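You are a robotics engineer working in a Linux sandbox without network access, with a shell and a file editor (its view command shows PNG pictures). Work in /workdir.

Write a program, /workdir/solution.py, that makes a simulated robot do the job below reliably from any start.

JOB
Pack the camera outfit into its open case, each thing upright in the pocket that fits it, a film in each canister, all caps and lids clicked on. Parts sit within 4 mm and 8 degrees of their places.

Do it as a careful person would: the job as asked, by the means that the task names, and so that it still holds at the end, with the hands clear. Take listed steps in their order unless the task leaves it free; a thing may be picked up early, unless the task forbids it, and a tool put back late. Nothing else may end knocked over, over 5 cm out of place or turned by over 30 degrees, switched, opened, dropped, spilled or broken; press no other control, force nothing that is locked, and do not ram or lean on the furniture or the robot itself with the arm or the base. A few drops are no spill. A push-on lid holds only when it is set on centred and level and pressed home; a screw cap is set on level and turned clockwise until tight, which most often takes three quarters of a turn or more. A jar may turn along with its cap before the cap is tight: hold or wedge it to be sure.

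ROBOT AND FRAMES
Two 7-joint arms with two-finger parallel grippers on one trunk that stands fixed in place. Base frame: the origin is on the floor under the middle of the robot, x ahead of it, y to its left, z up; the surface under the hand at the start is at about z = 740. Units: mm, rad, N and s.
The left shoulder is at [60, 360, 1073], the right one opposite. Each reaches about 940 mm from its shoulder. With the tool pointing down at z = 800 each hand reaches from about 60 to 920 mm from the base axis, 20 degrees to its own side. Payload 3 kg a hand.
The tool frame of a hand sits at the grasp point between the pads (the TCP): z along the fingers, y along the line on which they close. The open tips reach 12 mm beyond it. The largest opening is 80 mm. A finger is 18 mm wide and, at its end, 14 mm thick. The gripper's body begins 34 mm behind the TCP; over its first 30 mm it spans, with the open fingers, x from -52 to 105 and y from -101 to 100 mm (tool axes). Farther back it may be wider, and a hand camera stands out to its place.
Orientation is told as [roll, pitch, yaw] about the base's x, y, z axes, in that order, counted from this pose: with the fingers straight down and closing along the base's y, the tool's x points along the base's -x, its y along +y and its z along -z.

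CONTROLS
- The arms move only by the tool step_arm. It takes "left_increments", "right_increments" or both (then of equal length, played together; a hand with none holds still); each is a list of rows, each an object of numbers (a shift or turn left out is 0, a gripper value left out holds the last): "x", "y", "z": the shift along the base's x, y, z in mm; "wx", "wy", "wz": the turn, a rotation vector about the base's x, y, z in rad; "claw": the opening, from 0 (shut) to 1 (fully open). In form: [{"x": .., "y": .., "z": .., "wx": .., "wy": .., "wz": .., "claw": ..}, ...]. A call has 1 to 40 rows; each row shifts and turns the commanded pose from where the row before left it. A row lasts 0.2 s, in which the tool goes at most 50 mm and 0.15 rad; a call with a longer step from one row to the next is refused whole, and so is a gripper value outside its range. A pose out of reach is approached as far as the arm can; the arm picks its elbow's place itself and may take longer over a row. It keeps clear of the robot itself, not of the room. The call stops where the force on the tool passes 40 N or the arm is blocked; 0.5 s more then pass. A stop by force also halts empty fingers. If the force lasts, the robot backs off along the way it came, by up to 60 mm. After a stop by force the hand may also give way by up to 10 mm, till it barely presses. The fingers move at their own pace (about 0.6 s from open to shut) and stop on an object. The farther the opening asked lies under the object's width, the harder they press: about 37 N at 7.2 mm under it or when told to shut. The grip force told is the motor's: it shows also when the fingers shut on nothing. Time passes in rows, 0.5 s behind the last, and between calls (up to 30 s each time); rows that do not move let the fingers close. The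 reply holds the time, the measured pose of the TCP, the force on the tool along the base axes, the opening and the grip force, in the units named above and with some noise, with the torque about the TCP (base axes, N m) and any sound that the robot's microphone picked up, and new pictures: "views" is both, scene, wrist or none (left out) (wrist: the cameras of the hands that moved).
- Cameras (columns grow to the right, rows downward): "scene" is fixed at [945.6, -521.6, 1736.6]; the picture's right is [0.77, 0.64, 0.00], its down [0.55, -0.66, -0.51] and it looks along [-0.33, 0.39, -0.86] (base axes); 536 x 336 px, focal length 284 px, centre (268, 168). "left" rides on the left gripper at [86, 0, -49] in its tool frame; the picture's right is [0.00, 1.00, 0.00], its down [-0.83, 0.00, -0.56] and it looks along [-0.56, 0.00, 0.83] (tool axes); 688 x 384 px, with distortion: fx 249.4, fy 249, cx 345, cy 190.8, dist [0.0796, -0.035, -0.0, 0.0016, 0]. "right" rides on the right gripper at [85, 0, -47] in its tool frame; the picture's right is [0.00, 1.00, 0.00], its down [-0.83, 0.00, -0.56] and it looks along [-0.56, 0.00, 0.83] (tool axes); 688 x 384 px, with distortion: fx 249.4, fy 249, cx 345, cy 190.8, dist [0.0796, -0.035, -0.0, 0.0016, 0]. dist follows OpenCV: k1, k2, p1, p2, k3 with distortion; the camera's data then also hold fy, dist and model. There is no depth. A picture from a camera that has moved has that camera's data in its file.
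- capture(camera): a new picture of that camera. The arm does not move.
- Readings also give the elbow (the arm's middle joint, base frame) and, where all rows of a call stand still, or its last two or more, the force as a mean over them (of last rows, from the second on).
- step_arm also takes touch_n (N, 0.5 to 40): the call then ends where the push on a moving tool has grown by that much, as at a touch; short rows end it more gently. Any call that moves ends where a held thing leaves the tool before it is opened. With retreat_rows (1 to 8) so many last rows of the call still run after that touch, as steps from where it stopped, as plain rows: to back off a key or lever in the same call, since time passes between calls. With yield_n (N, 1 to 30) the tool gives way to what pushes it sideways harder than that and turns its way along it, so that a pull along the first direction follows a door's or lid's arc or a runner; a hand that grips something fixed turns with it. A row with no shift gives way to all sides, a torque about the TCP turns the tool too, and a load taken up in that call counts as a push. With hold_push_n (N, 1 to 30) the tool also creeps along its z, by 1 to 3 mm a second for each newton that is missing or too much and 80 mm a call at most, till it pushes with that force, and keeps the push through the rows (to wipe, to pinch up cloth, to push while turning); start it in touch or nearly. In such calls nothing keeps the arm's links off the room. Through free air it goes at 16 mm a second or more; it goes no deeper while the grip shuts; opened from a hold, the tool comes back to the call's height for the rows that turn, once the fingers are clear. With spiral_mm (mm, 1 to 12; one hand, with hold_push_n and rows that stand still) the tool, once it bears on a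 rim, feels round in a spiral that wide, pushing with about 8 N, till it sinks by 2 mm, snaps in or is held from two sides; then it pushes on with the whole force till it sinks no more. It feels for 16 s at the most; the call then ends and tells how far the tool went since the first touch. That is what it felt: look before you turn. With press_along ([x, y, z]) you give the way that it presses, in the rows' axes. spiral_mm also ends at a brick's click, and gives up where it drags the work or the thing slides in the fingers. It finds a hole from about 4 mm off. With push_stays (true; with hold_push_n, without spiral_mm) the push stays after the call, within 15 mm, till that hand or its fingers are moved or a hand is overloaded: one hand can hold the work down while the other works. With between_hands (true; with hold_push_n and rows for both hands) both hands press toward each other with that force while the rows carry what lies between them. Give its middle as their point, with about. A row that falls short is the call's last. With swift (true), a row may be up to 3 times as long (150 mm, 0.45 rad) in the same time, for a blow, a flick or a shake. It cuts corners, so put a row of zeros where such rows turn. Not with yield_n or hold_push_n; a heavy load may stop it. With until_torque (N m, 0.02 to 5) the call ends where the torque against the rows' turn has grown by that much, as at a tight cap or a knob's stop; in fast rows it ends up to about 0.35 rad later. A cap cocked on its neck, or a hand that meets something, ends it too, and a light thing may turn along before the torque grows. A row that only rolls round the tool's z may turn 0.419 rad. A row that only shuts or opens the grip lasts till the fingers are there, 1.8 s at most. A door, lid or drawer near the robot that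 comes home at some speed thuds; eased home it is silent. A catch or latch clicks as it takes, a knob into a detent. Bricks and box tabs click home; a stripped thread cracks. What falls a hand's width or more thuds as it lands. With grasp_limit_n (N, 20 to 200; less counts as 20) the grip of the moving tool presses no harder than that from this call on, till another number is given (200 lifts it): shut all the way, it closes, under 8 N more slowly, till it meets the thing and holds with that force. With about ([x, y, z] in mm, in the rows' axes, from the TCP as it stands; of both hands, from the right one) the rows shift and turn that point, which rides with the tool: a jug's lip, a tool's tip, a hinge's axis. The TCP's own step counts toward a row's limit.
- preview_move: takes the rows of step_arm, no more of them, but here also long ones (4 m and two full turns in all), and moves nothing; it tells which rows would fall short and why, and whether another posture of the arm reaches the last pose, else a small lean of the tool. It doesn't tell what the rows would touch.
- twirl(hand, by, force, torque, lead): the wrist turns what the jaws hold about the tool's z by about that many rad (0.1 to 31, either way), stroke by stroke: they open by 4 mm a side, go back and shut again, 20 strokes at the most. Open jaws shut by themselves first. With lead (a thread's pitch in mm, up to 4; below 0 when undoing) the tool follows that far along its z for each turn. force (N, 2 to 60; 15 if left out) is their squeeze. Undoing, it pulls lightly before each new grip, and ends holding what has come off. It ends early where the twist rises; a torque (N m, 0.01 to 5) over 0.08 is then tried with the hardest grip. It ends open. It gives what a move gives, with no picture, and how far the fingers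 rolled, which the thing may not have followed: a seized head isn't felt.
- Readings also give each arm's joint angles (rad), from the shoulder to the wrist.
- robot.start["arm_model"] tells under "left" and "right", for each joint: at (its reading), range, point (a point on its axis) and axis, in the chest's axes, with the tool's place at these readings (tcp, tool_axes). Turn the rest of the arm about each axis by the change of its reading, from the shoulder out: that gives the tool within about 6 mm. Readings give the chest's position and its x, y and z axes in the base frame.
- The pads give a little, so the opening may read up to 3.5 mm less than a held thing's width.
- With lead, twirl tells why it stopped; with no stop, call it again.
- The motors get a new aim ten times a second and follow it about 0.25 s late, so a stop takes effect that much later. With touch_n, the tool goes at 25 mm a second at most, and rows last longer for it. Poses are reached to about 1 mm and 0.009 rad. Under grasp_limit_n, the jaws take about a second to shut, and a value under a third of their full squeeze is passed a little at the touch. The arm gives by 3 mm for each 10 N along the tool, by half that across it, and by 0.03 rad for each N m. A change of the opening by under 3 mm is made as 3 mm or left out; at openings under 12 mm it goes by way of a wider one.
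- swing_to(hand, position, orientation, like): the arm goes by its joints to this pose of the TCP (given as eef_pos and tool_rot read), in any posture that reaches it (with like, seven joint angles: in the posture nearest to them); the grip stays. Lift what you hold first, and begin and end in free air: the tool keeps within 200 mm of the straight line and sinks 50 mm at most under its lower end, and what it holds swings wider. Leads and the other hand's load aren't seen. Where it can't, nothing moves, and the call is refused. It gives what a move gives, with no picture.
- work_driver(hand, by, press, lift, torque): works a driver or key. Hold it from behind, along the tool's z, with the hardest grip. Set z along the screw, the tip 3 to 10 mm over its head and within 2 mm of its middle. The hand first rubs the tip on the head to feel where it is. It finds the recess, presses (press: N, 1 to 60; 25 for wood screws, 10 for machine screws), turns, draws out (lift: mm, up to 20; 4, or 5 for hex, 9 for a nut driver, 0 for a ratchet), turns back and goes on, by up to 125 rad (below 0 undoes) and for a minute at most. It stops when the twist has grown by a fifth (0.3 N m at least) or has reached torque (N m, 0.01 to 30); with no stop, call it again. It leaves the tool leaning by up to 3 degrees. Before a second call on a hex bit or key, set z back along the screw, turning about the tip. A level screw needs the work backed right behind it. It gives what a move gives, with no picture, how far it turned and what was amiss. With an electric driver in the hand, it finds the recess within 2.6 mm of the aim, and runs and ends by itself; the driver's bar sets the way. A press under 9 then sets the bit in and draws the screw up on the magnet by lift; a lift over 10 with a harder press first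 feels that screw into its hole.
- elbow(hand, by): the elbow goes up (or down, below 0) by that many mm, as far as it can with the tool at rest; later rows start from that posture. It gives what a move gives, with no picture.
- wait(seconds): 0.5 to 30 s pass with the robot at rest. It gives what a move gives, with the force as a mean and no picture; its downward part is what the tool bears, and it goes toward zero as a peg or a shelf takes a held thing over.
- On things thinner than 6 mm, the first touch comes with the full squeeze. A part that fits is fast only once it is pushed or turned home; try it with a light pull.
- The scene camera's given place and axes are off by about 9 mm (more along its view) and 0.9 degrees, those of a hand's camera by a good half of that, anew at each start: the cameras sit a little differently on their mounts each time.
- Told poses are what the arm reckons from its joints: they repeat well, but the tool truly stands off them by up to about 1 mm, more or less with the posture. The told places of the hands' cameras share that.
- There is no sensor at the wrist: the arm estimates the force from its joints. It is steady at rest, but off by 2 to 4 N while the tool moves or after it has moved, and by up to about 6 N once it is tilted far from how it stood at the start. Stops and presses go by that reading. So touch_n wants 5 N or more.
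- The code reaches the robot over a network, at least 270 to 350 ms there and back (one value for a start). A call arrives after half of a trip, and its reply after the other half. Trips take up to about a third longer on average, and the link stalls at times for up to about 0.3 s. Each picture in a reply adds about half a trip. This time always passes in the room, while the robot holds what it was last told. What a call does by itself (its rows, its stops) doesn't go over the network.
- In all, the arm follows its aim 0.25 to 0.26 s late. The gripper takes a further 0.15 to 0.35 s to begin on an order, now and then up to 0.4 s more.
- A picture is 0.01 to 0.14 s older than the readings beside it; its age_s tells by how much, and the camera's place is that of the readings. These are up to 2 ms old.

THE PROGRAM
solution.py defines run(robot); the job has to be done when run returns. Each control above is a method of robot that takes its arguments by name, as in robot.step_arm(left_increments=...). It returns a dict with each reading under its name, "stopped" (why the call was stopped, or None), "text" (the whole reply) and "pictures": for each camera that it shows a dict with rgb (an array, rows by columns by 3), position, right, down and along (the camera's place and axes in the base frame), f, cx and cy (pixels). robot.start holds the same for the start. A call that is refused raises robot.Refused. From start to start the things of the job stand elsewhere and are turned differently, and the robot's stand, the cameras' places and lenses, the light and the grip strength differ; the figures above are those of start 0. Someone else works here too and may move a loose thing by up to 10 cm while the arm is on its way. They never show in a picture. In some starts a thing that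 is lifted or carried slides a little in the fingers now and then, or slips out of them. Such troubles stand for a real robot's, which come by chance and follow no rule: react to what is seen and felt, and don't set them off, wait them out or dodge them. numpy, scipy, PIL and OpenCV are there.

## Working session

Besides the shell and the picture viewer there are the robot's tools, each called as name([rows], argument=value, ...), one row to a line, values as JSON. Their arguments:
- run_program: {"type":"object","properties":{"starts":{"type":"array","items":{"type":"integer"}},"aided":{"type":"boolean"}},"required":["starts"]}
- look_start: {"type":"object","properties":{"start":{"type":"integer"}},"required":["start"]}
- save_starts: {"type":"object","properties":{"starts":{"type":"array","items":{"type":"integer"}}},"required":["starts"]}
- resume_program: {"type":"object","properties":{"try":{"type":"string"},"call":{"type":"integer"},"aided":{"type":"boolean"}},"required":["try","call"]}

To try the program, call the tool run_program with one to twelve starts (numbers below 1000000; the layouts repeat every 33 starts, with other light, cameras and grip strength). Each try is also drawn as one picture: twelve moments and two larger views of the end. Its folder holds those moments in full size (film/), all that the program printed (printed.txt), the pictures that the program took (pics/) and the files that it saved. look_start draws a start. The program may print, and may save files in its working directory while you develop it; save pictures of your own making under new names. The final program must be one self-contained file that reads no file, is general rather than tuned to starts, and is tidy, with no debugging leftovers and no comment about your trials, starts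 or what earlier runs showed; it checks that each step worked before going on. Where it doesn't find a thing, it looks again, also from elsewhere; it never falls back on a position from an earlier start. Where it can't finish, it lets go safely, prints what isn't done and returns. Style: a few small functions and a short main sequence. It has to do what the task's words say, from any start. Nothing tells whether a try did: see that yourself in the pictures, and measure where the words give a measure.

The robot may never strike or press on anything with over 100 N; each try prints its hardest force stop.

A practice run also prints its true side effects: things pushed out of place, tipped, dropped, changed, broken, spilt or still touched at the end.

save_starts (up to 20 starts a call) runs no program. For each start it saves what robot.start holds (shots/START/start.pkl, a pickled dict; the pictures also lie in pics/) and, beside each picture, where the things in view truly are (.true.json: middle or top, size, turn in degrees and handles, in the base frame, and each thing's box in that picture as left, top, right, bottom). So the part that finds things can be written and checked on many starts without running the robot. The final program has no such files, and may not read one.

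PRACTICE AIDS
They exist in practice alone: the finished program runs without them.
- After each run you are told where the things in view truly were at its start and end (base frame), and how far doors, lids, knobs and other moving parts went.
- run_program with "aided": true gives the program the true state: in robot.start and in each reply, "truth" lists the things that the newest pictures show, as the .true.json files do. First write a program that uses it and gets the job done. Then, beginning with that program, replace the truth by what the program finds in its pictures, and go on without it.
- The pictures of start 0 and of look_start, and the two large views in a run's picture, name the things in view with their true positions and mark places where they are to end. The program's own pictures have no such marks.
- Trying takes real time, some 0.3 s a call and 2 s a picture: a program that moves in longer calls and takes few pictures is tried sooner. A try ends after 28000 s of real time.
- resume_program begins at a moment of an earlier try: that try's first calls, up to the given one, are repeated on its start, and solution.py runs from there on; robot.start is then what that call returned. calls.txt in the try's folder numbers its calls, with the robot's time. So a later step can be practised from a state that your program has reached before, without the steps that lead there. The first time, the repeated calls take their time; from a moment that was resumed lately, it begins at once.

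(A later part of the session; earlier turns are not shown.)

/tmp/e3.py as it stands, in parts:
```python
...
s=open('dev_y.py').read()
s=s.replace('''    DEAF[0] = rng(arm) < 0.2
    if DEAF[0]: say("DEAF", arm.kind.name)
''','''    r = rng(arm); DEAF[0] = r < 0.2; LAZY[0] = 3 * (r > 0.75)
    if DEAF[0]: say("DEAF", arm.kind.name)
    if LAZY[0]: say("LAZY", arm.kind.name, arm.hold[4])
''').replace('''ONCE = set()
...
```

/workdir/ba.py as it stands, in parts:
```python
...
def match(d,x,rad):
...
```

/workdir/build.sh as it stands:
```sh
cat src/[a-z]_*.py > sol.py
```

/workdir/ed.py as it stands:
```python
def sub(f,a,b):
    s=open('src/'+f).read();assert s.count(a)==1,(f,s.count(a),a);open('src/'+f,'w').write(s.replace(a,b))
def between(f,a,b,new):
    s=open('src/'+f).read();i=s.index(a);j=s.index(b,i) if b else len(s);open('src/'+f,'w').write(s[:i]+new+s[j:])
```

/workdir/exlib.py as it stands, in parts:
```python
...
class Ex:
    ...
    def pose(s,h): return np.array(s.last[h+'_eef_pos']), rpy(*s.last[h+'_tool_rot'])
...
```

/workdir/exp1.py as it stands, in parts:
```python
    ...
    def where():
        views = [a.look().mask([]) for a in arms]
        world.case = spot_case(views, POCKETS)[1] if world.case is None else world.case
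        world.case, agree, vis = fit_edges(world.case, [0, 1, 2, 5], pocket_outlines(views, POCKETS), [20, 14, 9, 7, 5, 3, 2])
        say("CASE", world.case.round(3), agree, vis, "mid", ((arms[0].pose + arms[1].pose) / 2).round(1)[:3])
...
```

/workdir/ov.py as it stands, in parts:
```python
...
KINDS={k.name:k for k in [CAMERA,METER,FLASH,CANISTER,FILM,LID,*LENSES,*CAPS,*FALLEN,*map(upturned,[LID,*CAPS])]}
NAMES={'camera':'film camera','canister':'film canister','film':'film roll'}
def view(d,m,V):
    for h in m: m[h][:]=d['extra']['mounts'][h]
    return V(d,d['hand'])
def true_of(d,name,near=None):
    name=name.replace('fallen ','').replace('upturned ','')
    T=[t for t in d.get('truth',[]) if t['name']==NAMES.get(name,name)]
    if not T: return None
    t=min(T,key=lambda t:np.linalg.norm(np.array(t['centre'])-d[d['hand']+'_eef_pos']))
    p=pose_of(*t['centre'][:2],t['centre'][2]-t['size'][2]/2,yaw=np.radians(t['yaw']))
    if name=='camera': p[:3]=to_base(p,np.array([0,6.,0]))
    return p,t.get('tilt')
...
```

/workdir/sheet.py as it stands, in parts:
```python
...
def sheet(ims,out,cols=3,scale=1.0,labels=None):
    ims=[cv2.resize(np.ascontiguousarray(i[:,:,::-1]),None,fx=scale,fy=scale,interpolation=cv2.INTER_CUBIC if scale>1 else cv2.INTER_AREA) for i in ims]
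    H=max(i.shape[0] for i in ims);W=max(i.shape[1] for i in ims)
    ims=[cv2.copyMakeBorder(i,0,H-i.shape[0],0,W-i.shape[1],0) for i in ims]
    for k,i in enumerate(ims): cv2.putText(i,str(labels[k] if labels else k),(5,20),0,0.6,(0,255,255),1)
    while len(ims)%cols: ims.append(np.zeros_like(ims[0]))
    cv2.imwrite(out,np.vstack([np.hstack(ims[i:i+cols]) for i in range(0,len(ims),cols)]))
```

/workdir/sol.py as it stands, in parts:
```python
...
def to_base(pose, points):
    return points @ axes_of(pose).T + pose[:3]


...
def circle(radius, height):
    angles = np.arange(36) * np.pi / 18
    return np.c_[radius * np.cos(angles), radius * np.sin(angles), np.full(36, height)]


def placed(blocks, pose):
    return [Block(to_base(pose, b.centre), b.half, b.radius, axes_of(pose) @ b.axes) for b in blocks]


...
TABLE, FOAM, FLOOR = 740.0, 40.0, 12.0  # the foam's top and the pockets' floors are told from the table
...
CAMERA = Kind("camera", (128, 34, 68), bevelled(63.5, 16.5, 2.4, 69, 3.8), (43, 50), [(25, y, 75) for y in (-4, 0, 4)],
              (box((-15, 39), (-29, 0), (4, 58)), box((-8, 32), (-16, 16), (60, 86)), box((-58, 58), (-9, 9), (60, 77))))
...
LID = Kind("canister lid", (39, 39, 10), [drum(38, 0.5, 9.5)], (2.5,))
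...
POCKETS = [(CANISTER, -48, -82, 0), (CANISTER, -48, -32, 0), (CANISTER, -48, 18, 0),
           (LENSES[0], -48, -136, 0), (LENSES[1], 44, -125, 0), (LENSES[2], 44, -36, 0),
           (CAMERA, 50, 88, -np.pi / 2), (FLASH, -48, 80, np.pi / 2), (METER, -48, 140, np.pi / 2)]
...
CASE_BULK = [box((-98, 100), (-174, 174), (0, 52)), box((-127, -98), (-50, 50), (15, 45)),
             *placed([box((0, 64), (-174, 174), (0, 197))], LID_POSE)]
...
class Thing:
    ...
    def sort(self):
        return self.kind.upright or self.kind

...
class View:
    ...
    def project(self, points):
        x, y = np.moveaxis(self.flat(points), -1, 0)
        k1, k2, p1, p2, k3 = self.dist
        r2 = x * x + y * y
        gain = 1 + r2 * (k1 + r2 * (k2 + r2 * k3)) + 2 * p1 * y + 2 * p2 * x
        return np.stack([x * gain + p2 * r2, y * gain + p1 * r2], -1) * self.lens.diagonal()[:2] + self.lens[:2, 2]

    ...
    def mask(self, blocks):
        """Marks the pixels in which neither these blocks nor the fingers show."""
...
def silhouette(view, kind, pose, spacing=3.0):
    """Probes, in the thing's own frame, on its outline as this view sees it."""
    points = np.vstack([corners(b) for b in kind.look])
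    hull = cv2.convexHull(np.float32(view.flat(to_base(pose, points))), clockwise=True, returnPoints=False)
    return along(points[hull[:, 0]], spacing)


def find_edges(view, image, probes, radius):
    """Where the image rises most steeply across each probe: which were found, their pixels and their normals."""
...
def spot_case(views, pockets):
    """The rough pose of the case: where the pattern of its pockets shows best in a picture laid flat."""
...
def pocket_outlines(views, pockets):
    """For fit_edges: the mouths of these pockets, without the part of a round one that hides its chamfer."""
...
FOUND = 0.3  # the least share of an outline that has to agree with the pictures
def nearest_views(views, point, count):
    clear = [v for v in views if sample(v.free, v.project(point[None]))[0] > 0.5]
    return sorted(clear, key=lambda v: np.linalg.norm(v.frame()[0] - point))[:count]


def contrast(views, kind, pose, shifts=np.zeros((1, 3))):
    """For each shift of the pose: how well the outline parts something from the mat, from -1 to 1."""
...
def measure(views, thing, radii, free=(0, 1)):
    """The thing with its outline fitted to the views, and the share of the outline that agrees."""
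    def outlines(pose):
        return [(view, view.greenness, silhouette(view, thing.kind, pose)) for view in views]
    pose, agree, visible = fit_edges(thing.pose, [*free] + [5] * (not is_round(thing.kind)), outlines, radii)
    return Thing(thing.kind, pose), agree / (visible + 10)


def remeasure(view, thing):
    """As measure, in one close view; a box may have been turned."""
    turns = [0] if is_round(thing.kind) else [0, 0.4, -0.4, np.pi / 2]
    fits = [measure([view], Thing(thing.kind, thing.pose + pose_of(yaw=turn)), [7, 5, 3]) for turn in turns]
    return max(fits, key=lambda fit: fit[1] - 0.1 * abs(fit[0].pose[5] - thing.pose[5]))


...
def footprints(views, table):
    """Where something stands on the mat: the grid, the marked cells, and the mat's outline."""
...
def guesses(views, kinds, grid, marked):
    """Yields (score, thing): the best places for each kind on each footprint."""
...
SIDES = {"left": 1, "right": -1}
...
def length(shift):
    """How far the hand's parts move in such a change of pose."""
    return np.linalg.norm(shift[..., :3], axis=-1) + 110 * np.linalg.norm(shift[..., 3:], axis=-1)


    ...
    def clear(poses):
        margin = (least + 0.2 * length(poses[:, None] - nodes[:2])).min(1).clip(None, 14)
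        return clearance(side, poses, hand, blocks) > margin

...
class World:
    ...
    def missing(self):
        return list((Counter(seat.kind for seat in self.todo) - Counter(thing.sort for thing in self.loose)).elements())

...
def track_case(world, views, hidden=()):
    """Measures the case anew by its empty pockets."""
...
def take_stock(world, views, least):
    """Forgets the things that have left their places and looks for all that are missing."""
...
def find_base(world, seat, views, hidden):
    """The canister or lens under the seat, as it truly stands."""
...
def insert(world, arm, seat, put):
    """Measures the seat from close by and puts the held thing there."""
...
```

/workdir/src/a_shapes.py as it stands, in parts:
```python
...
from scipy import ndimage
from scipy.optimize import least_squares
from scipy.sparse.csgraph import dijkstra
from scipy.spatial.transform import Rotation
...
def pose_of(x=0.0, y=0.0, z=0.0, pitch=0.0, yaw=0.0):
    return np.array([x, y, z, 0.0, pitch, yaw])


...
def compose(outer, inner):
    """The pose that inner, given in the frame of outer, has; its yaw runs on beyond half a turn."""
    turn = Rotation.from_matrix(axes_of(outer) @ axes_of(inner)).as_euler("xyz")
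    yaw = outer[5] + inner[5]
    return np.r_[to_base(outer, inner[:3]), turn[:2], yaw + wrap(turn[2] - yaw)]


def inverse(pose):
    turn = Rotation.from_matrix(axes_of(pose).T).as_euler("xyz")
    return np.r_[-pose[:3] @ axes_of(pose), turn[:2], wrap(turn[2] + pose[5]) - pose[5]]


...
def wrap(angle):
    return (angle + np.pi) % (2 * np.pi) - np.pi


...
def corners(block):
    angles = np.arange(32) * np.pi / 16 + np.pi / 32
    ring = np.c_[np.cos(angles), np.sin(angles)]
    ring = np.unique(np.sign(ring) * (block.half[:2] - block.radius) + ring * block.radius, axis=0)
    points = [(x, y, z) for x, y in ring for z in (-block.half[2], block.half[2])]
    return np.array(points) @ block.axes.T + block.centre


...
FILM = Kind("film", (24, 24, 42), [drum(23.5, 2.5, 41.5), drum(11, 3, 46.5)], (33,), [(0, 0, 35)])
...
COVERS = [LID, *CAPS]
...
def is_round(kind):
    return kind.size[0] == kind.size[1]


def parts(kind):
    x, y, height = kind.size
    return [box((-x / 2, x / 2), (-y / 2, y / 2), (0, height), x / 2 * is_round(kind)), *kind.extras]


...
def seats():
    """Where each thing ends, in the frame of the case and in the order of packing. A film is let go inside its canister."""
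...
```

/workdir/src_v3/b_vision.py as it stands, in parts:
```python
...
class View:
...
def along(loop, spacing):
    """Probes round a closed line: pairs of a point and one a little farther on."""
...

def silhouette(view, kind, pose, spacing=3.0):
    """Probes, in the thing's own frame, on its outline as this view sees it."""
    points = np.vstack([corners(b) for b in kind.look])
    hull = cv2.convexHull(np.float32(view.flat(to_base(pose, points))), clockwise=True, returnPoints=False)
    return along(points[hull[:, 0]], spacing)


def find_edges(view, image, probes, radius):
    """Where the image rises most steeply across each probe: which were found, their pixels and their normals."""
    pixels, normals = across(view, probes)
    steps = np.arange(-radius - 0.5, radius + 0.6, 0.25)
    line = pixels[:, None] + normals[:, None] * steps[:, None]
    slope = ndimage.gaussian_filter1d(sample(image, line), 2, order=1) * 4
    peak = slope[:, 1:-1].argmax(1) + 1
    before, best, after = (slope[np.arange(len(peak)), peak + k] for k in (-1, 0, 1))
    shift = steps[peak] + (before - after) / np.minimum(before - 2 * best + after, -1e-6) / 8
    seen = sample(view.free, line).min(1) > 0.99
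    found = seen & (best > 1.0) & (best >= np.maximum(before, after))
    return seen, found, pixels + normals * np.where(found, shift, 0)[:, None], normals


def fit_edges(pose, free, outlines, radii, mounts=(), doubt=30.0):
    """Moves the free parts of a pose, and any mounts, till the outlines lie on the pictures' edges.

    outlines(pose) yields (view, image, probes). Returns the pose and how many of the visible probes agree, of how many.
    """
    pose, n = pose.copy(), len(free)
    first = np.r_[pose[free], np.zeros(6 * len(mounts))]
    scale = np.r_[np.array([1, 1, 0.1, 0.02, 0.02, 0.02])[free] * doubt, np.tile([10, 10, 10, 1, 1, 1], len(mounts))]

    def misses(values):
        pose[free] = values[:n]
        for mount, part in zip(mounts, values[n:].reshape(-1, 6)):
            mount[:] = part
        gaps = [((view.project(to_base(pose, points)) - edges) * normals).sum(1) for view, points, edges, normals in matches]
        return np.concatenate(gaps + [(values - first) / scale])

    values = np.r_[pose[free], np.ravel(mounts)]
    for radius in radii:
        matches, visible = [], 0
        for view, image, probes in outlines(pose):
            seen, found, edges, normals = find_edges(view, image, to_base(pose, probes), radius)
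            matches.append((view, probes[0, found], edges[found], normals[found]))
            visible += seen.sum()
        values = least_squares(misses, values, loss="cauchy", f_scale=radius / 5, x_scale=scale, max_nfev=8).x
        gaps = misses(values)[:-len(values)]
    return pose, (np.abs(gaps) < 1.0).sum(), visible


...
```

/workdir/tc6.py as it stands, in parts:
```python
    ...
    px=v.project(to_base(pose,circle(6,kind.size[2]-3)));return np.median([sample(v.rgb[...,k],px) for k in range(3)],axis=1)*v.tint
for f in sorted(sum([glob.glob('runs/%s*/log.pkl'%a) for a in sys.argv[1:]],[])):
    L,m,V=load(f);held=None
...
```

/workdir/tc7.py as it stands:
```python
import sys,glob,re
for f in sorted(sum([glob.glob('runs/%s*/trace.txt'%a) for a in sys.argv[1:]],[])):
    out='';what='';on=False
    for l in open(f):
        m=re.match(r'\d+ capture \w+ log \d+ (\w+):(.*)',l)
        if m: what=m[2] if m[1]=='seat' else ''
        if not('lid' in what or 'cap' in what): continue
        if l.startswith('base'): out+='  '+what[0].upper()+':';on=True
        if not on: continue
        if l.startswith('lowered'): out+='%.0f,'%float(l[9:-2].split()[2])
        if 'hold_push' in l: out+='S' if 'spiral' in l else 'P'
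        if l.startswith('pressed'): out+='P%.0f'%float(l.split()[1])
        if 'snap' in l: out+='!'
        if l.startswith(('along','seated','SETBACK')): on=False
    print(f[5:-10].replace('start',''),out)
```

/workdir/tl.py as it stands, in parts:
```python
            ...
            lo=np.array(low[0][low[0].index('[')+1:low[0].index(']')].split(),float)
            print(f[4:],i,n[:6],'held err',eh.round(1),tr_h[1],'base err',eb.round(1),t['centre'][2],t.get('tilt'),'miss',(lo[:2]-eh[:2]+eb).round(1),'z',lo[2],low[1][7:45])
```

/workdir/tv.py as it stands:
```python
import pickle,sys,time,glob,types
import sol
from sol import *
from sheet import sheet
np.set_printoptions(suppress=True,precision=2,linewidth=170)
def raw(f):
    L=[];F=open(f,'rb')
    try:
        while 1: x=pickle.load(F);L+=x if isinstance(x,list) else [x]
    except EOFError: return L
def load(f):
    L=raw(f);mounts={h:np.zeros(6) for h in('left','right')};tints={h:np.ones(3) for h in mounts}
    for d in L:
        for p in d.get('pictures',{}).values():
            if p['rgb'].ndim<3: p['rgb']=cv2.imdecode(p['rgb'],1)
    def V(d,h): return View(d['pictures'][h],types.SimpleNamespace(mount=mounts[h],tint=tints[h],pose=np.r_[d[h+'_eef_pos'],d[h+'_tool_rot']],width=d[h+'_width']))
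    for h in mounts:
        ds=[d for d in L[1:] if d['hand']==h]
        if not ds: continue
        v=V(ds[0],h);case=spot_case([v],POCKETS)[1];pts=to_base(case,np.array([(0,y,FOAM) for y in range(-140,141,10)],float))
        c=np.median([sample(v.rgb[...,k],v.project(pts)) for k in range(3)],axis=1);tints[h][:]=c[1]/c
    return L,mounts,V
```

```bash
cd /workdir; cp -r src src_v4; python3 tc7.py 026; grep -h -B2 "passed its limit" runs/026_start165/trace.txt | sed 's/ q \[[^]]*\] elb \[[^]]*\]//; s/stopped in row.*limit//; s/(the readings.*//' | cut -c1-170 | head -8; python3 tn.py 026 | cut -c1-330
```

```text
026_158   C:1,!P-0  C:1,!P-1  C:4,!P-3  S:7,!P-1  M:1,!P-3  L:1,!P-0
026_164   C:2,!P0  C:5,!P0  C:1,!P0  S:2,!P0  M:2,!P0  L:1,!P0
026_165   C:1,!P-0  C:5,P2S!P-2  C:4,!P-0  S:7,P4S!P-2  M:1,!P-0  L:1,!P-1
026_166   C:5,!P-4  C:3,!P-6  C:4,!P-3  S:1,!P-2  M:1,!P-1  L:1,!P-2
026_167   C:1,!P-3  C:1,!P-3  C:1,!P-1  S:6,!P-3  M:1,!P0  L:1,!P-1
026_168   C:1,!P-3  C:5,!P-4  C:1,!P-4  S:1,!P-0  M:1,!P-0  L:2,!P-1
026_170   C:7,P2S!P-0  C:6,!P-10  C:2,!P-2  S:7,!P-1  M:8,P5S!P1  L:7,!P1
026_172   C:1,!P-1  C:5,P1S!P-4  C:5,!P-1  S:1,!P-0  M:1,!P-0  L:1,!P-1
026_174   C:5,!P-3  C:6,!P-2  C:1,!P-3  S:7,!P0  M:2,!P-2  L:2,!P-1
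026_176   C:6,P5S!P1  C:5,!P-0  C:6,P5SP4  C:6,P6S!P0  S:1,!P-0  M:5,!P0  L:2,!P0
143 287.9 l 1   [516.2, 159.1, 836.0] [-0.002, 0.002, -0.002] F [-0.2, 0.8, -1.2] w 20.4  
144 290.7 l 10 {'touch_n': 7}  [516.6, 159.5, 795.8] [-0.002, 0.002, 0.007] F [-1.1, -0.4, 0.9] w 20.4  
145 292.0 l 1  claw [515.5, 159.0, 796.2] [-0.004, 0.004, 0.005] F [-3.4, 0.0, 1.2] w 4.0  at 40 N 
--
pressed 3.7
406 763.0 r 12 {'hold_push_n': 10, 'press_along': [0, 0, -1], 'spiral_mm': 3}  [609.3, -149.8, 801.8] [0.014, 0.031, 0.986] F [-8.1, -4.0, 9.2] w 43.2  ['the right tool w
407 766.0 r 13 {'touch_n': 27}  [609.6, -149.9, 800.7] [0.014, 0.026, 0.986] F [-6.2, -1.7, 4.8] w 43.2  at 44 N 
seen share 238 0.0 026_174:35 film; 0.01 026_167:104 medium lens; 0.35 026_165:128 camera; 0.4 026_170:172 camera; 0.43 026_164:151 camera; 0.46 026_158:142 camera; 0.46 026_172:144 camera; 0.46 026_174:128 medium lens; 0.47 026_168:189 camera; 0.47 026_174:59 camera
seen shift 238 2.4 026_176:79 canister; 2.1 026_176:140 large lens cap; 2.0 026_170:62 small lens cap; 2.0 026_176:41 canister lid; 1.9 026_164:113 canister lid
held share 236 0.06 026_174:149 camera; 0.1 026_176:58 light meter; 0.36 026_165:61 canister lid; 0.36 026_165:76 canister lid; 0.36 026_172:33 short lens
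held shift 236 4.6 026_165:104 small lens cap; 3.8 026_174:149 camera; 3.4 026_170:66 short lens; 2.5 026_176:58 light meter; 2.4 026_176:111 canister lid
stands share 50 0.37 026_164:42 camera; 0.46 026_168:188 camera; 0.46 026_174:61 camera; 0.47 026_166:100 long lens; 0.5 026_176:56 long lens
stands shift 50 3.6 026_158:55 long lens; 3.6 026_174:68 canister; 3.4 026_176:59 light meter; 3.1 026_170:67 short lens; 2.8 026_174:54 short lens
track share 139 0.55 026_165:49 ; 0.56 026_165:37 ; 0.59 026_167:117 medium lens; 0.6 026_170:96 ; 0.64 026_165:39 
track visible 139 29 026_172:157 light meter; 35 026_164:121 short lens; 38 026_167:150 light meter; 46 026_165:121 long lens; 46 026_176:118 short lens
track shift 139 3.9 026_165:49 ; 2.5 026_172:117 short lens; 2.2 026_168:90 ; 2.1 026_158:66 ; 2.1 026_170:96 
seated z 120 2.3 026_168:167 medium lens; 0.8 026_170:130 canister; 0.8 026_170:145 short lens; 0.7 026_170:100 canister; 0.7 026_170:115 canister
base share 91 0.67 026_164:149 large lens cap; 0.7 026_158:140 large lens cap; 0.7 026_167:132 large lens cap; 0.7 026_174:136 medium lens cap; 0.71 026_164:139 medium lens cap
base visible 91 58 026_170:135 film; 61 026_167:102 small lens cap; 61 026_167:132 large lens cap; 62 026_158:120 small lens cap; 62 026_164:126 small lens cap
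base shift 91 2.2 026_176:113 canister lid; 2.1 026_172:112 canister lid; 2.0 026_170:140 canister lid; 2.0 026_174:116 canister lid; 1.7 026_170:135 film
spiral 18 0 026_158:145 camera; 0 026_158:155 light meter; 0 026_165:106 small lens cap; 0 026_165:78 canister lid; 0 026_166:114 camera; 0 026_166:124 light meter; 0 026_168:187 camera; 0 026_168:192 camera; 0 026_170:110 canister lid; 0 026_170:160 medium lens cap
swing 3 0 026_168:133 fallen canister; 0 026_168:133 fallen canister; 0 026_170:67 short lens
```

```bash
cd /workdir && cat > /tmp/q3.py <<'EOF'
import glob,re,numpy as np,collections
rows=collections.defaultdict(list)
for f in sorted(glob.glob('runs/02*/trace.txt')):
    for l in open(f):
        m=re.match(r'(\d+) capture \w+ log (\d+) \w+:(.*)',l)
        if m: n=m[2];what=m[3]
        m=re.match(r'(seen|stands) \[(.*)\] ([\d.]+)',l)
        if m: rows[what].append((float(m[3]),f[5:-10].replace('start','')+':'+n+m[1][1]))
for k,v in rows.items():
    v.sort();s=np.array([a for a,b in v]);print(k,len(v),np.percentile(s,[5,25,50]).round(2),' '.join('%s@%s'%x for x in v if 0.1<x[0]<0.39))
EOF
python3 /tmp/q3.py | cut -c1-420
```

```text
canister lid 300 [0.71 0.79 0.8 ] 0.11@023_135:51e 0.16@023_138:105t 0.34@023_138:124e 0.34@023_138:125e
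flash unit 98 [0.79 0.8  0.8 ] 
short lens 115 [0.55 0.65 0.73] 
canister 273 [0.62 0.75 0.81] 0.11@023_144:318e
film 296 [0.67 0.77 0.8 ] 
upturned canister lid 15 [0.66 0.7  0.79] 
fallen flash unit 11 [0.38 0.81 0.83] 
fallen canister 10 [0.61 0.82 0.86] 
fallen film 10 [0.53 0.61 0.62] 
fallen short lens 17 [0.35 0.41 0.44] 0.26@020_19:96t 0.37@020_19:115e 0.38@020_19:134e
light meter 90 [0.61 0.74 0.82] 0.37@021_28:32e
fallen light meter 9 [0.73 0.74 0.77] 
long lens 135 [0.52 0.68 0.78] 
camera 121 [0.17 0.42 0.46] 0.13@024_115:65e 0.15@021_31:41e 0.15@024_154:144e 0.17@024_144:133e 0.19@024_155:43t 0.3@025_164:34t 0.33@024_155:147e 0.35@026_165:128e 0.37@024_154:154e 0.37@026_164:42t 0.38@023_142:136e 0.38@023_149:56e 0.38@024_144:132t 0.38@024_151:128e 0.38@024_155:55t 0.38@025_162:179e 0.38@025_163:41e
small lens cap 83 [0.55 0.68 0.73] 0.11@025_161:153e
medium lens 99 [0.49 0.64 0.72] 0.38@025_164:182e
medium lens cap 78 [0.56 0.66 0.74] 
large lens cap 129 [0.51 0.64 0.73] 0.25@025_163:163t
fallen medium lens 1 [0.52 0.52 0.52] 
dangling camera 3 [0.   0.02 0.04] 
dangling flash unit 1 [0.41 0.41 0.41] 
dangling canister 1 [0.61 0.61 0.61] 
upturned large lens cap 9 [0.62 0.64 0.66] 
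```

```bash
cd /workdir && cat > /tmp/q4.py <<'EOF'
import sys; sys.path.insert(0,'/workdir')
from ov import *
out=[];lab=[]
for a in sys.argv[1:]:
    f,i=a.split(':');L,m,V=load('runs/%s/log.pkl'%f);d=L[int(i)];v=view(d,m,V);e=d['extra'];v.mask(placed(CASE_BULK,e['case']))
    t=Thing(CAMERA,e['thing'][1]);s,sh=remeasure(v,t);tr=true_of(d,'camera');print(a,(s.pose-tr[0])[[0,1,5]].round(2),round(sh,2))
    im=cv2.resize(np.clip(v.rgb*1.5,0,255).astype(np.uint8),None,fx=1,fy=1)
    pr=to_base(s.pose,silhouette(v,CAMERA,s.pose));seen,found,ed,no=find_edges(v,v.greenness,pr,3);px=v.project(pr[0]);gap=((px-ed)*no).sum(1)
    for q,a1,b1,g in zip(px,seen,found,gap): cv2.circle(im,tuple((q+.5).astype(int)),1,(0,0,255) if not a1 else (255,0,0) if not b1 else (0,255,0) if abs(g)<1 else (255,255,0),-1)
    out.append(im[40:,130:560]);lab.append(a[4:])
sheet(out,'view/a.png',3,1.0,lab)
EOF
python3 /tmp/q4.py 025_start164:34 024_start155:147 026_start165:128 024_start154:144 024_start115:65 026_start164:42
```

```text
025_start164:34 [ 0.23 -1.86  0.04] 0.29
024_start155:147 [-0.19  0.91 -0.01] 0.37
026_start165:128 [-0.    0.59  0.01] 0.4
024_start154:144 [-0.22 -0.85  0.  ] 0.4
024_start115:65 [ -2.05 -51.03  -0.04] 0.1
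026_start164:42 [-0.12 -0.67  0.  ] 0.35
```

View /workdir/view/a.png

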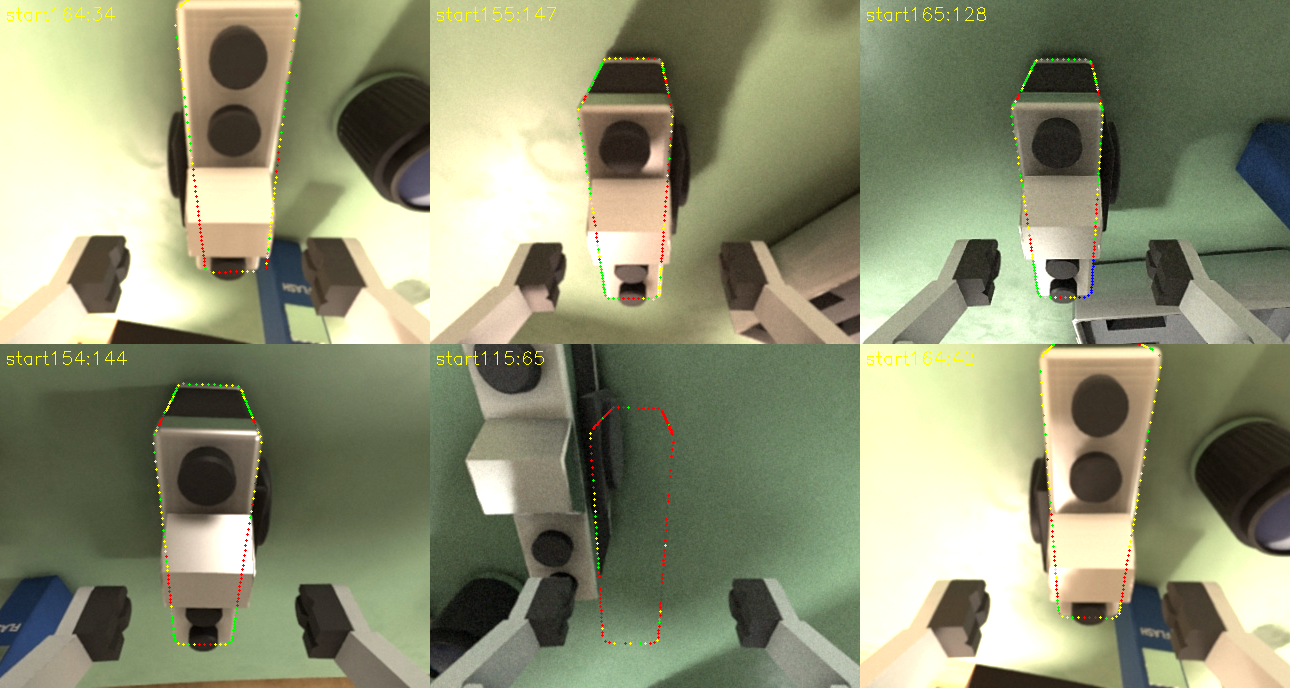

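```bash
cd /workdir && cat > treg.py <<'EOF'
# regression of the close measurements against the logged truth: treg.py TAG RUNPREFIX...
import sys,glob,collections,pickle,time
from ov import *
sol.say=lambda *a:LAST.append(a);LAST=[]
R=collections.defaultdict(list);t0=time.time()
for f in sorted(sum([glob.glob('runs/%s*/log.pkl'%a) for a in sys.argv[2:]],[])):
    L,m,V=load(f);name=f[5:-8].replace('start','')
    for i,d in enumerate(L):
        e=d.get('extra');tag=d['tag'].split(':')[0]
        if not e or not e['thing'] or e['thing'][0] not in KINDS: continue
        n,p=e['thing'];k=KINDS[n]
        if tag in('hover','set'):
            v=view(d,m,V).mask(placed(CASE_BULK,e['case']));s,sh=remeasure(v,Thing(k,p));tr=true_of(d,n)
            there=tr is not None and np.hypot(*(tr[0]-p)[:2])<8
            R['loose'].append((name,i,n,there,sh,np.hypot(*(tr[0]-s.pose)[:2]) if tr else 99,length(s.pose-p),0 if is_round(k) or not tr or k.upright else abs(wrap(2*(tr[0]-s.pose)[5]))/2))
        if tag=='lifted' and d['hand'] in e['holds']:
            v=view(d,m,V).mask(placed(CASE_BULK,e['case']));q=compose(v.tool,inverse(e['holds'][d['hand']][1]));s,sh=measure([v],Thing(k,q),[5,3,2]);tr=true_of(d,n)
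            slid=any((lambda lo,b:lo.pose[2]<q[2]-5 and b>max(sh+.1,.5))(*measure([v],Thing(k,q-pose_of(z=z)),[5,3,2],(0,1,2))) for z in(0,12,24))
            if tr and not k.upright: R['held'].append((name,i,n,slid,sh,np.hypot(*(tr[0]-(s.pose if sh>.35 else q))[:2]),(tr[0]-q)[2]))
        if tag=='seat' and L[i-1]['tag']==d['tag'] and L[i-2]['tag']!=d['tag'] and d['hand'] in e['holds']:
            S=list(seats());w=types.SimpleNamespace(case=e['case'],packed=S[:e['packed']],todo=S[e['packed']:]);vs=[view(x,m,V) for x in L[i-1:i+1]];held=placed(parts(k),inverse(e['holds'][d['hand']][1]));LAST.clear()
            try:
                if k in(FILM,*COVERS):
                    b=find_base(w,w.todo[0],vs,held);tr=true_of(d,b.kind.name)
                    if tr: R['base'].append((name,i,n,LAST[-1][2]/LAST[-1][3],np.hypot(*(tr[0]-b.pose)[:2])))
                else: track_case(w,vs,held);R['track'].append((name,i,n,LAST[-1][2]/max(LAST[-1][3],1),np.hypot(*(w.case-e['case'])[:2])))
            except Setback: R['fail'].append((name,i,n))
pickle.dump(dict(R),open('/tmp/reg_%s.pkl'%sys.argv[1],'wb'))
P=lambda x,q:np.percentile(x,q).round(2)
A=[r for r in R['loose'] if r[3]];B=[r for r in R['loose'] if not r[3]];C=[r for r in A if r[2]=='camera']
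print(sys.argv[1],'%.0fs'%(time.time()-t0),'there',len(A),'share',P([r[4] for r in A],[0,1,5,50]),'err',P([r[5] for r in A],[50,95,99,100]),'yaw',P([r[7] for r in A if r[7]],[50,95,100]),'refused',sum(r[4]<FOUND or r[6]>14 for r in A))
print(' camera',P([r[4] for r in C],[0,5,50]),'err',P([r[5] for r in C],[50,95,100]),'gone',[(round(r[4],2),round(r[5])) for r in sorted(B,key=lambda r:-r[4])[:6]])
H=R['held'];print(' held err',P([r[5] for r in H],[50,95,99]),'camera',P([r[5] for r in H if r[2]=='camera'],[50,90]),'slid',[(r[0],r[1],round(r[6])) for r in H if r[3]],'missed',[(r[0],r[1],r[2],round(r[6])) for r in H if not r[3] and r[6]<-6])
for k in('base','track'): print(' ',k,'share',P([r[3] for r in R[k]],[0,5,50]),'err',P([r[4] for r in R[k]],[50,95,99]))
print('  fail',R['fail'][:8])
EOF
export OMP_NUM_THREADS=1; sh build.sh; (python3 treg.py old 024 026 2>&1 | sed 's/np.float64//g' > /tmp/old.txt &) ; sleep 15; cat > /tmp/e5.py <<'EOF'
import sys; sys.path.insert(0,'/workdir')
from ed import *
between('b_vision.py','def silhouette(','def find_edges(','''def silhouette(view, kind, pose, spacing=3.0):
    """Probes, in the thing's own frame, on its outline as this view sees it, except where something juts out of it."""
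    def flat(points):
        return np.float32(view.flat(to_base(pose, points)))
    points = np.vstack([corners(b) for b in kind.look])
    probes = along(points[cv2.convexHull(flat(points), clockwise=True, returnPoints=False)[:, 0]], spacing)
    for hull in (cv2.convexHull(flat(corners(extra))) for extra in kind.extras):
        probes = probes[:, [cv2.pointPolygonTest(hull, point, False) < 0 for point in flat(probes[0])]]
    return probes


''')
sub('b_vision.py','''def fit_edges(''','''def refine(misses, values, scale, tolerance):
    """One Gauss-Newton step that makes the misses small and gives little weight to those far beyond the tolerance."""
    gaps, change = misses(values), np.zeros(len(values))
    slopes = np.transpose([misses(values + step) - gaps for step in np.diag(scale / 1000)]) * 1000
    for _ in range(10):
        weights = 1 / np.hypot(1, (gaps + slopes @ change) / tolerance)
        change = np.linalg.lstsq(slopes * weights[:, None], -gaps * weights, rcond=None)[0]
    return values + change * scale


def fit_edges(''')
sub('b_vision.py','''least_squares(misses, values, loss="cauchy", f_scale=radius / 5, x_scale=scale, max_nfev=8).x''','refine(misses, values, scale, radius / 5)')
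sub('a_shapes.py','from scipy.optimize import least_squares\n','')
EOF
python3 /tmp/e5.py; sh build.sh; python3 treg.py new 024 026 2>&1 | sed 's/np.float64//g' | cut -c1-600; sleep 100; cut -c1-600 /tmp/old.txt
```

```text
new 238s there 539 share [0.29 0.43 0.5  0.74] err [0.72 1.62 2.47 3.42] yaw [0.01 0.03 0.18] refused 5
 camera [0.42 0.46 0.55] err [0.84 1.46 1.89] gone [((0.82), 313), ((0.82), 555), ((0.82), 543), ((0.82), 304), ((0.82), 198), ((0.82), 206)]
 held err [  0.84 187.28 458.32] camera [0.86 1.98] slid [] missed [('024_108', 96, 'canister lid', -39), ('024_115', 93, 'canister lid', -40), ('024_135', 85, 'canister lid', -39), ('024_138', 64, 'canister lid', -40), ('024_144', 44, 'canister lid', -40), ('024_144', 64, 'canister lid', -41), ('024_144', 79, 'canister lid', -40), ('024_150', 43, 'canister lid', -41), ('024_150', 69, 'canister lid', -40), ('024_151', 63, 'canister lid', -40), ('024_151', 78, 'canister lid', -40), ('024_154', 73, 'canister lid', -40), ('024_154', 88, 'canister lid', -40), ('024_155', 78, 'canister lid', -41), 
  base share [0.59 0.7  0.94] err [0.66 1.27 1.44]
  track share [0.56 0.7  0.87] err [0.59 1.65 2.2 ]
  fail []
old 272s there 539 share [0.29 0.37 0.44 0.74] err [0.72 1.66 2.77 3.42] yaw [0.01 0.03 0.18] refused 5
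 camera [0.35 0.37 0.44] err [0.88 2.12 3.23] gone [((0.82), 313), ((0.82), 555), ((0.82), 543), ((0.82), 304), ((0.82), 198), ((0.82), 206)]
 held err [  0.84 187.28 458.32] camera [0.84 2.05] slid [] missed [('024_108', 96, 'canister lid', -39), ('024_115', 93, 'canister lid', -40), ('024_135', 85, 'canister lid', -39), ('024_138', 64, 'canister lid', -40), ('024_144', 44, 'canister lid', -40), ('024_144', 64, 'canister lid', -41), ('024_144', 79, 'canister lid', -40), ('024_150', 43, 'canister lid', -41), ('024_150', 69, 'canister lid', -40), ('024_151', 63, 'canister lid', -40), ('024_151', 78, 'canister lid', -40), ('024_154', 73, 'canister lid', -40), ('024_154', 88, 'canister lid', -40), ('024_155', 78, 'canister lid', -41), 
  base share [0.6  0.7  0.94] err [0.66 1.27 1.44]
  track share [0.55 0.7  0.87] err [0.59 1.67 2.2 ]
  fail []
```

```bash
cd /workdir && python3 -c "
import pickle
R=pickle.load(open('/tmp/reg_new.pkl','rb'))
print([(r[0],r[1],r[2],round(float(r[4]),2),round(float(r[6]))) for r in R['loose'] if r[3] and (r[4]<.4 or r[6]>14)])
print([(r[0],r[1],r[2],round(float(r[4]),2),round(float(r[5]))) for r in R['loose'] if not r[3] and 'lid' not in r[2]])"
cat > treg2.py <<'EOF'
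# regression of calibration and the first stock: treg2.py RUNPREFIX...
import sys,glob,re,time
from ov import *
from tj import R
sol.say=lambda *a:None
for f in sorted(sum([glob.glob('runs/%s*/log.pkl'%a) for a in sys.argv[1:]],[])):
    t0=time.time();L,m,V=load(f);tr=open(f[:-7]+'trace.txt').read().split('\nstock')[0];n=int(re.findall(r' log (\d+)',tr)[-1]);out=[]
    w=World(R());views=[]
    for h in SIDES:
        vs=[V(d,h) for d in L[1:n+1] if d['hand']==h];cal=[v.mask([]) for v in vs if v.tool[2]<1000];views+=vs
        w.case,a,b=fit_edges(spot_case(cal[:1],POCKETS)[1],[0,1,2,5],pocket_outlines(cal,POCKETS),[14,12,9,7,5,4,3,2],[m[h]])
        out.append('%.2f d%.2f'%(a/b,np.abs(m[h]-L[-1]['extra']['mounts'][h]).max()))
    take_stock(w,views,FOUND);T=sum([d.get('truth',[]) for d in L[:n+1]],[]);err=[]
    for t in w.loose:
        c=[np.hypot(*(x['centre'][:2]-t.pose[:2])) for x in T if x['name']==NAMES.get(t.kind.name,t.kind.name)]
        if min(c,default=99)>9 and t.kind is not LID: err.append((t.kind.name,t.pose[:2].round()))
    print(f[5:-8],out,[k.name for k in w.missing()],err,'%.0fs'%(time.time()-t0),flush=True)
EOF
export OMP_NUM_THREADS=1; (python3 treg2.py 024 025_start15 > /tmp/a.txt 2>&1 &); python3 treg2.py 026 025_start16 2>&1 | cut -c1-150; sleep 20; cut -c1-150 /tmp/a.txt
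```

```text
[('024_150', 139, 'fallen flash unit', 0.39, 2), ('024_150', 141, 'fallen flash unit', 0.29, 2), ('024_150', 142, 'fallen flash unit', 0.36, 3), ('024_155', 157, 'light meter', 0.56, 24), ('024_155', 158, 'light meter', 0.63, 22), ('026_167', 141, 'flash unit', 0.85, 28), ('026_176', 59, 'light meter', 0.84, 58)]
[('024_108', 35, 'camera', 0.06, 69), ('024_115', 65, 'camera', 0.08, 52), ('024_144', 132, 'camera', 0.66, 2), ('024_144', 133, 'camera', 0.15, 17), ('024_150', 122, 'camera', 0.77, 1), ('024_155', 43, 'camera', 0.11, 50), ('026_167', 104, 'medium lens', 0.01, 100), ('026_174', 35, 'film', 0.07, 46)]
025_start160 ['0.92 d0.02', '0.93 d0.01'] [] [] 23s
025_start161 ['0.92 d0.01', '0.93 d0.01'] [] [] 18s
025_start162 ['0.91 d0.02', '0.91 d0.01'] [] [] 22s
025_start163 ['0.90 d0.02', '0.90 d0.05'] [] [] 26s
025_start164 ['0.91 d0.05', '0.91 d0.02'] ['camera'] [] 26s
026_start158 ['0.89 d0.01', '0.89 d0.03'] [] [] 22s
026_start164 ['0.91 d0.07', '0.92 d0.02'] [] [] 22s
026_start165 ['0.92 d0.00', '0.92 d0.01'] [] [] 35s
026_start166 ['0.93 d0.03', '0.93 d0.06'] [] [] 25s
026_start167 ['0.90 d0.01', '0.92 d0.01'] [] [] 26s
026_start168 ['0.91 d0.03', '0.93 d0.01'] ['short lens'] [] 25s
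026_start170 ['0.90 d0.01', '0.90 d0.02'] ['short lens'] [] 24s
026_start172 ['0.92 d0.01', '0.92 d0.01'] ['long lens'] [] 23s
026_start174 ['0.89 d0.01', '0.90 d0.01'] [] [] 22s
026_start176 ['0.89 d0.01', '0.90 d0.02'] ['short lens'] [] 21s
024_start108 ['0.91 d0.00', '0.93 d0.02'] [] [] 21s
024_start115 ['0.90 d0.03', '0.90 d0.03'] [] [] 19s
024_start135 ['0.84 d0.01', '0.91 d0.01'] ['short lens'] [] 21s
024_start138 ['0.90 d0.01', '0.90 d0.01'] [] [] 26s
024_start144 ['0.91 d0.00', '0.91 d0.01'] [] [] 29s
024_start150 ['0.95 d0.01', '0.94 d0.02'] [] [] 26s
024_start151 ['0.90 d0.01', '0.90 d0.02'] ['long lens'] [] 21s
024_start152 ['0.94 d0.03', '0.93 d0.01'] [] [] 30s
024_start154 ['0.90 d0.03', '0.92 d0.01'] [] [] 35s
024_start155 ['0.89 d0.02', '0.89 d0.01'] [] [] 42s
025_start152 ['0.94 d0.00', '0.95 d0.00'] [] [] 28s
025_start156 ['0.91 d0.02', '0.93 d0.03'] [] [] 24s
025_start157 ['0.91 d0.01', '0.92 d0.01'] ['short lens'] [] 23s
025_start158 ['0.88 d0.02', '0.89 d0.05'] ['long lens'] [] 23s
```

```bash
cd /workdir && for r in 025_start164 026_start168 026_start170 026_start172 026_start176 024_start135 024_start151 025_start157 025_start158; do echo $r $(grep "^stock" runs/$r/trace.txt | head -4 | sed 's/.*missing//'); done; cat > /tmp/q5.py <<'EOF'
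import sys,re; sys.path.insert(0,'/workdir')
from ov import *
for r,kn in (('026_start170','short lens'),('026_start172','long lens'),('025_start164','camera')):
    f='runs/%s/log.pkl'%r;L,m,V=load(f);n=int(re.findall(r' log (\d+)',open(f[:-7]+'trace.txt').read().split('\nstock')[0])[-1]);e=L[n+1]['extra']
    for h in m: m[h][:]=e['mounts'][h]
    views=[V(d,d['hand']).mask(placed(CASE_BULK,e['case'])) for d in L[1:n+1]]
    tr=[true_of(d,kn) for d in L[1:n+1] if true_of(d,kn)][0][0];k=KINDS[kn]
    grid,marked,_=footprints(views,TABLE);G=list(guesses(views,[k],grid,marked));G.sort(key=lambda g:-g[0])
    near=nearest_views(views,tr[:3]+[0,0,6],6)
    print(r,tr[:2],[(round(s,2),t.pose[:2].round().tolist()) for s,t in G[:3]],'at truth',round(measure(near,Thing(k,tr),[4,4,4])[1],2),contrast(near,k,tr),len(near),'marked',marked[np.hypot(*(grid-tr[:3])[...,:2].transpose(2,0,1))<20].mean())
EOF
python3 /tmp/q5.py | sed 's/np.float64//g'
```

```text
025_start164 [] [] [] []
026_start168 ['short lens', 'medium lens'] ['medium lens'] [] []
026_start170 ['short lens', 'long lens'] ['long lens'] ['long lens'] ['long lens']
026_start172 []
026_start176 ['short lens'] [] []
024_start135 ['short lens'] []
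024_start151 []
025_start157 ['short lens'] [] [] []
025_start158 ['long lens'] ['long lens'] [] ['canister lid']
026_start170 [479. 166.] [((0.31), [897.0, 211.0]), ((0.28), [702.0, 354.0]), ((0.27), [854.0, -417.0])] at truth 0.48 [0.47] 6 marked 0.6231884057971014
026_start172 [916. 211.] [((0.25), [782.0, 546.0]), ((0.24), [629.0, -332.0]), ((0.23), [808.0, 336.0])] at truth 0.57 [0.78] 5 marked 0.9855072463768116
025_start164 [677.  252.1] [((0.5), [677.0, 253.0])] at truth 0.63 [0.45] 6 marked 1.0
```

```bash
cd /workdir && cat > /tmp/q6.py <<'EOF'
import sys,re; sys.path.insert(0,'/workdir')
from ov import *
rows=[]
for r,kn in (('026_start170','short lens'),('026_start170','long lens'),('026_start172','long lens'),('026_start168','short lens'),('026_start168','medium lens')):
    f='runs/%s/log.pkl'%r;L,m,V=load(f);n=int(re.findall(r' log (\d+)',open(f[:-7]+'trace.txt').read().split('\nstock')[0])[-1]);e=L[n+1]['extra']
    for h in m: m[h][:]=e['mounts'][h]
    views=[V(d,d['hand']).mask(placed(CASE_BULK,e['case'])) for d in L[1:n+1]]
    tr=[true_of(d,kn) for d in L[1:n+1] if true_of(d,kn)][0][0];k=KINDS[kn];tr[5]=0
    grid,marked,_=footprints(views,TABLE);i,j=int((tr[0]-180)/3),int((tr[1]+780)/3)
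    near=nearest_views(views,tr[:3]+[0,0,6],6);ims=[cv2.resize(np.uint8(marked[i-25:i+25,j-25:j+25]*255)[...,None].repeat(3,2),(150,150),interpolation=0)]
    depth = ndimage.distance_transform_edt(marked) * 3
    sh=np.array([(x,y,0.) for x in range(-15,16,3) for y in range(-15,16,3)]);c=contrast(near,k,tr,sh)
    b=sh[c.argmax()];t,s=measure(near,Thing(k,tr+pose_of(*b)),[4,4,4])
    print(r,kn,'depth',depth[i-5:i+5,j-5:j+5].max().round(),'best',b,c.max().round(2),(t.pose-tr)[:2],round(s,2))
    for v in near:
        im=np.clip(v.rgb*1.3,0,255).astype(np.uint8);im[...,0]=np.where(v.solid>.5,np.minimum(im[...,0].astype(int)+90,255),im[...,0]);im[v.free==0]//=3
        for q in v.project(to_base(tr,silhouette(v,k,tr,6.)[0])): cv2.circle(im,tuple((q+.5).astype(int)),0,(255,255,0),-1)
        ims.append(cv2.getRectSubPix(im,(150,150),tuple(map(float,v.project(tr[None,:3]+[0,0,25])[0]))))
    rows.append(np.hstack(ims+[ims[0]*0]*(7-len(ims))))
cv2.imwrite('view/a.png',np.vstack(rows)[...,::-1])
EOF
python3 /tmp/q6.py
```

```text
026_start170 short lens depth 16.0 best [0. 0. 0.] 0.49 [-0.35  0.11] 0.54
026_start170 long lens depth 19.0 best [0. 0. 0.] 0.56 [0.52 0.37] 0.37
026_start172 long lens depth 17.0 best [0. 0. 0.] 0.79 [-0.09 -1.21] 0.52
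026_start168 short lens depth 7.0 best [0. 0. 0.] 0.71 [-0.6   0.19] 0.64
026_start168 medium lens depth 17.0 best [0. 0. 0.] 0.79 [-0.16 -0.13] 0.68
```

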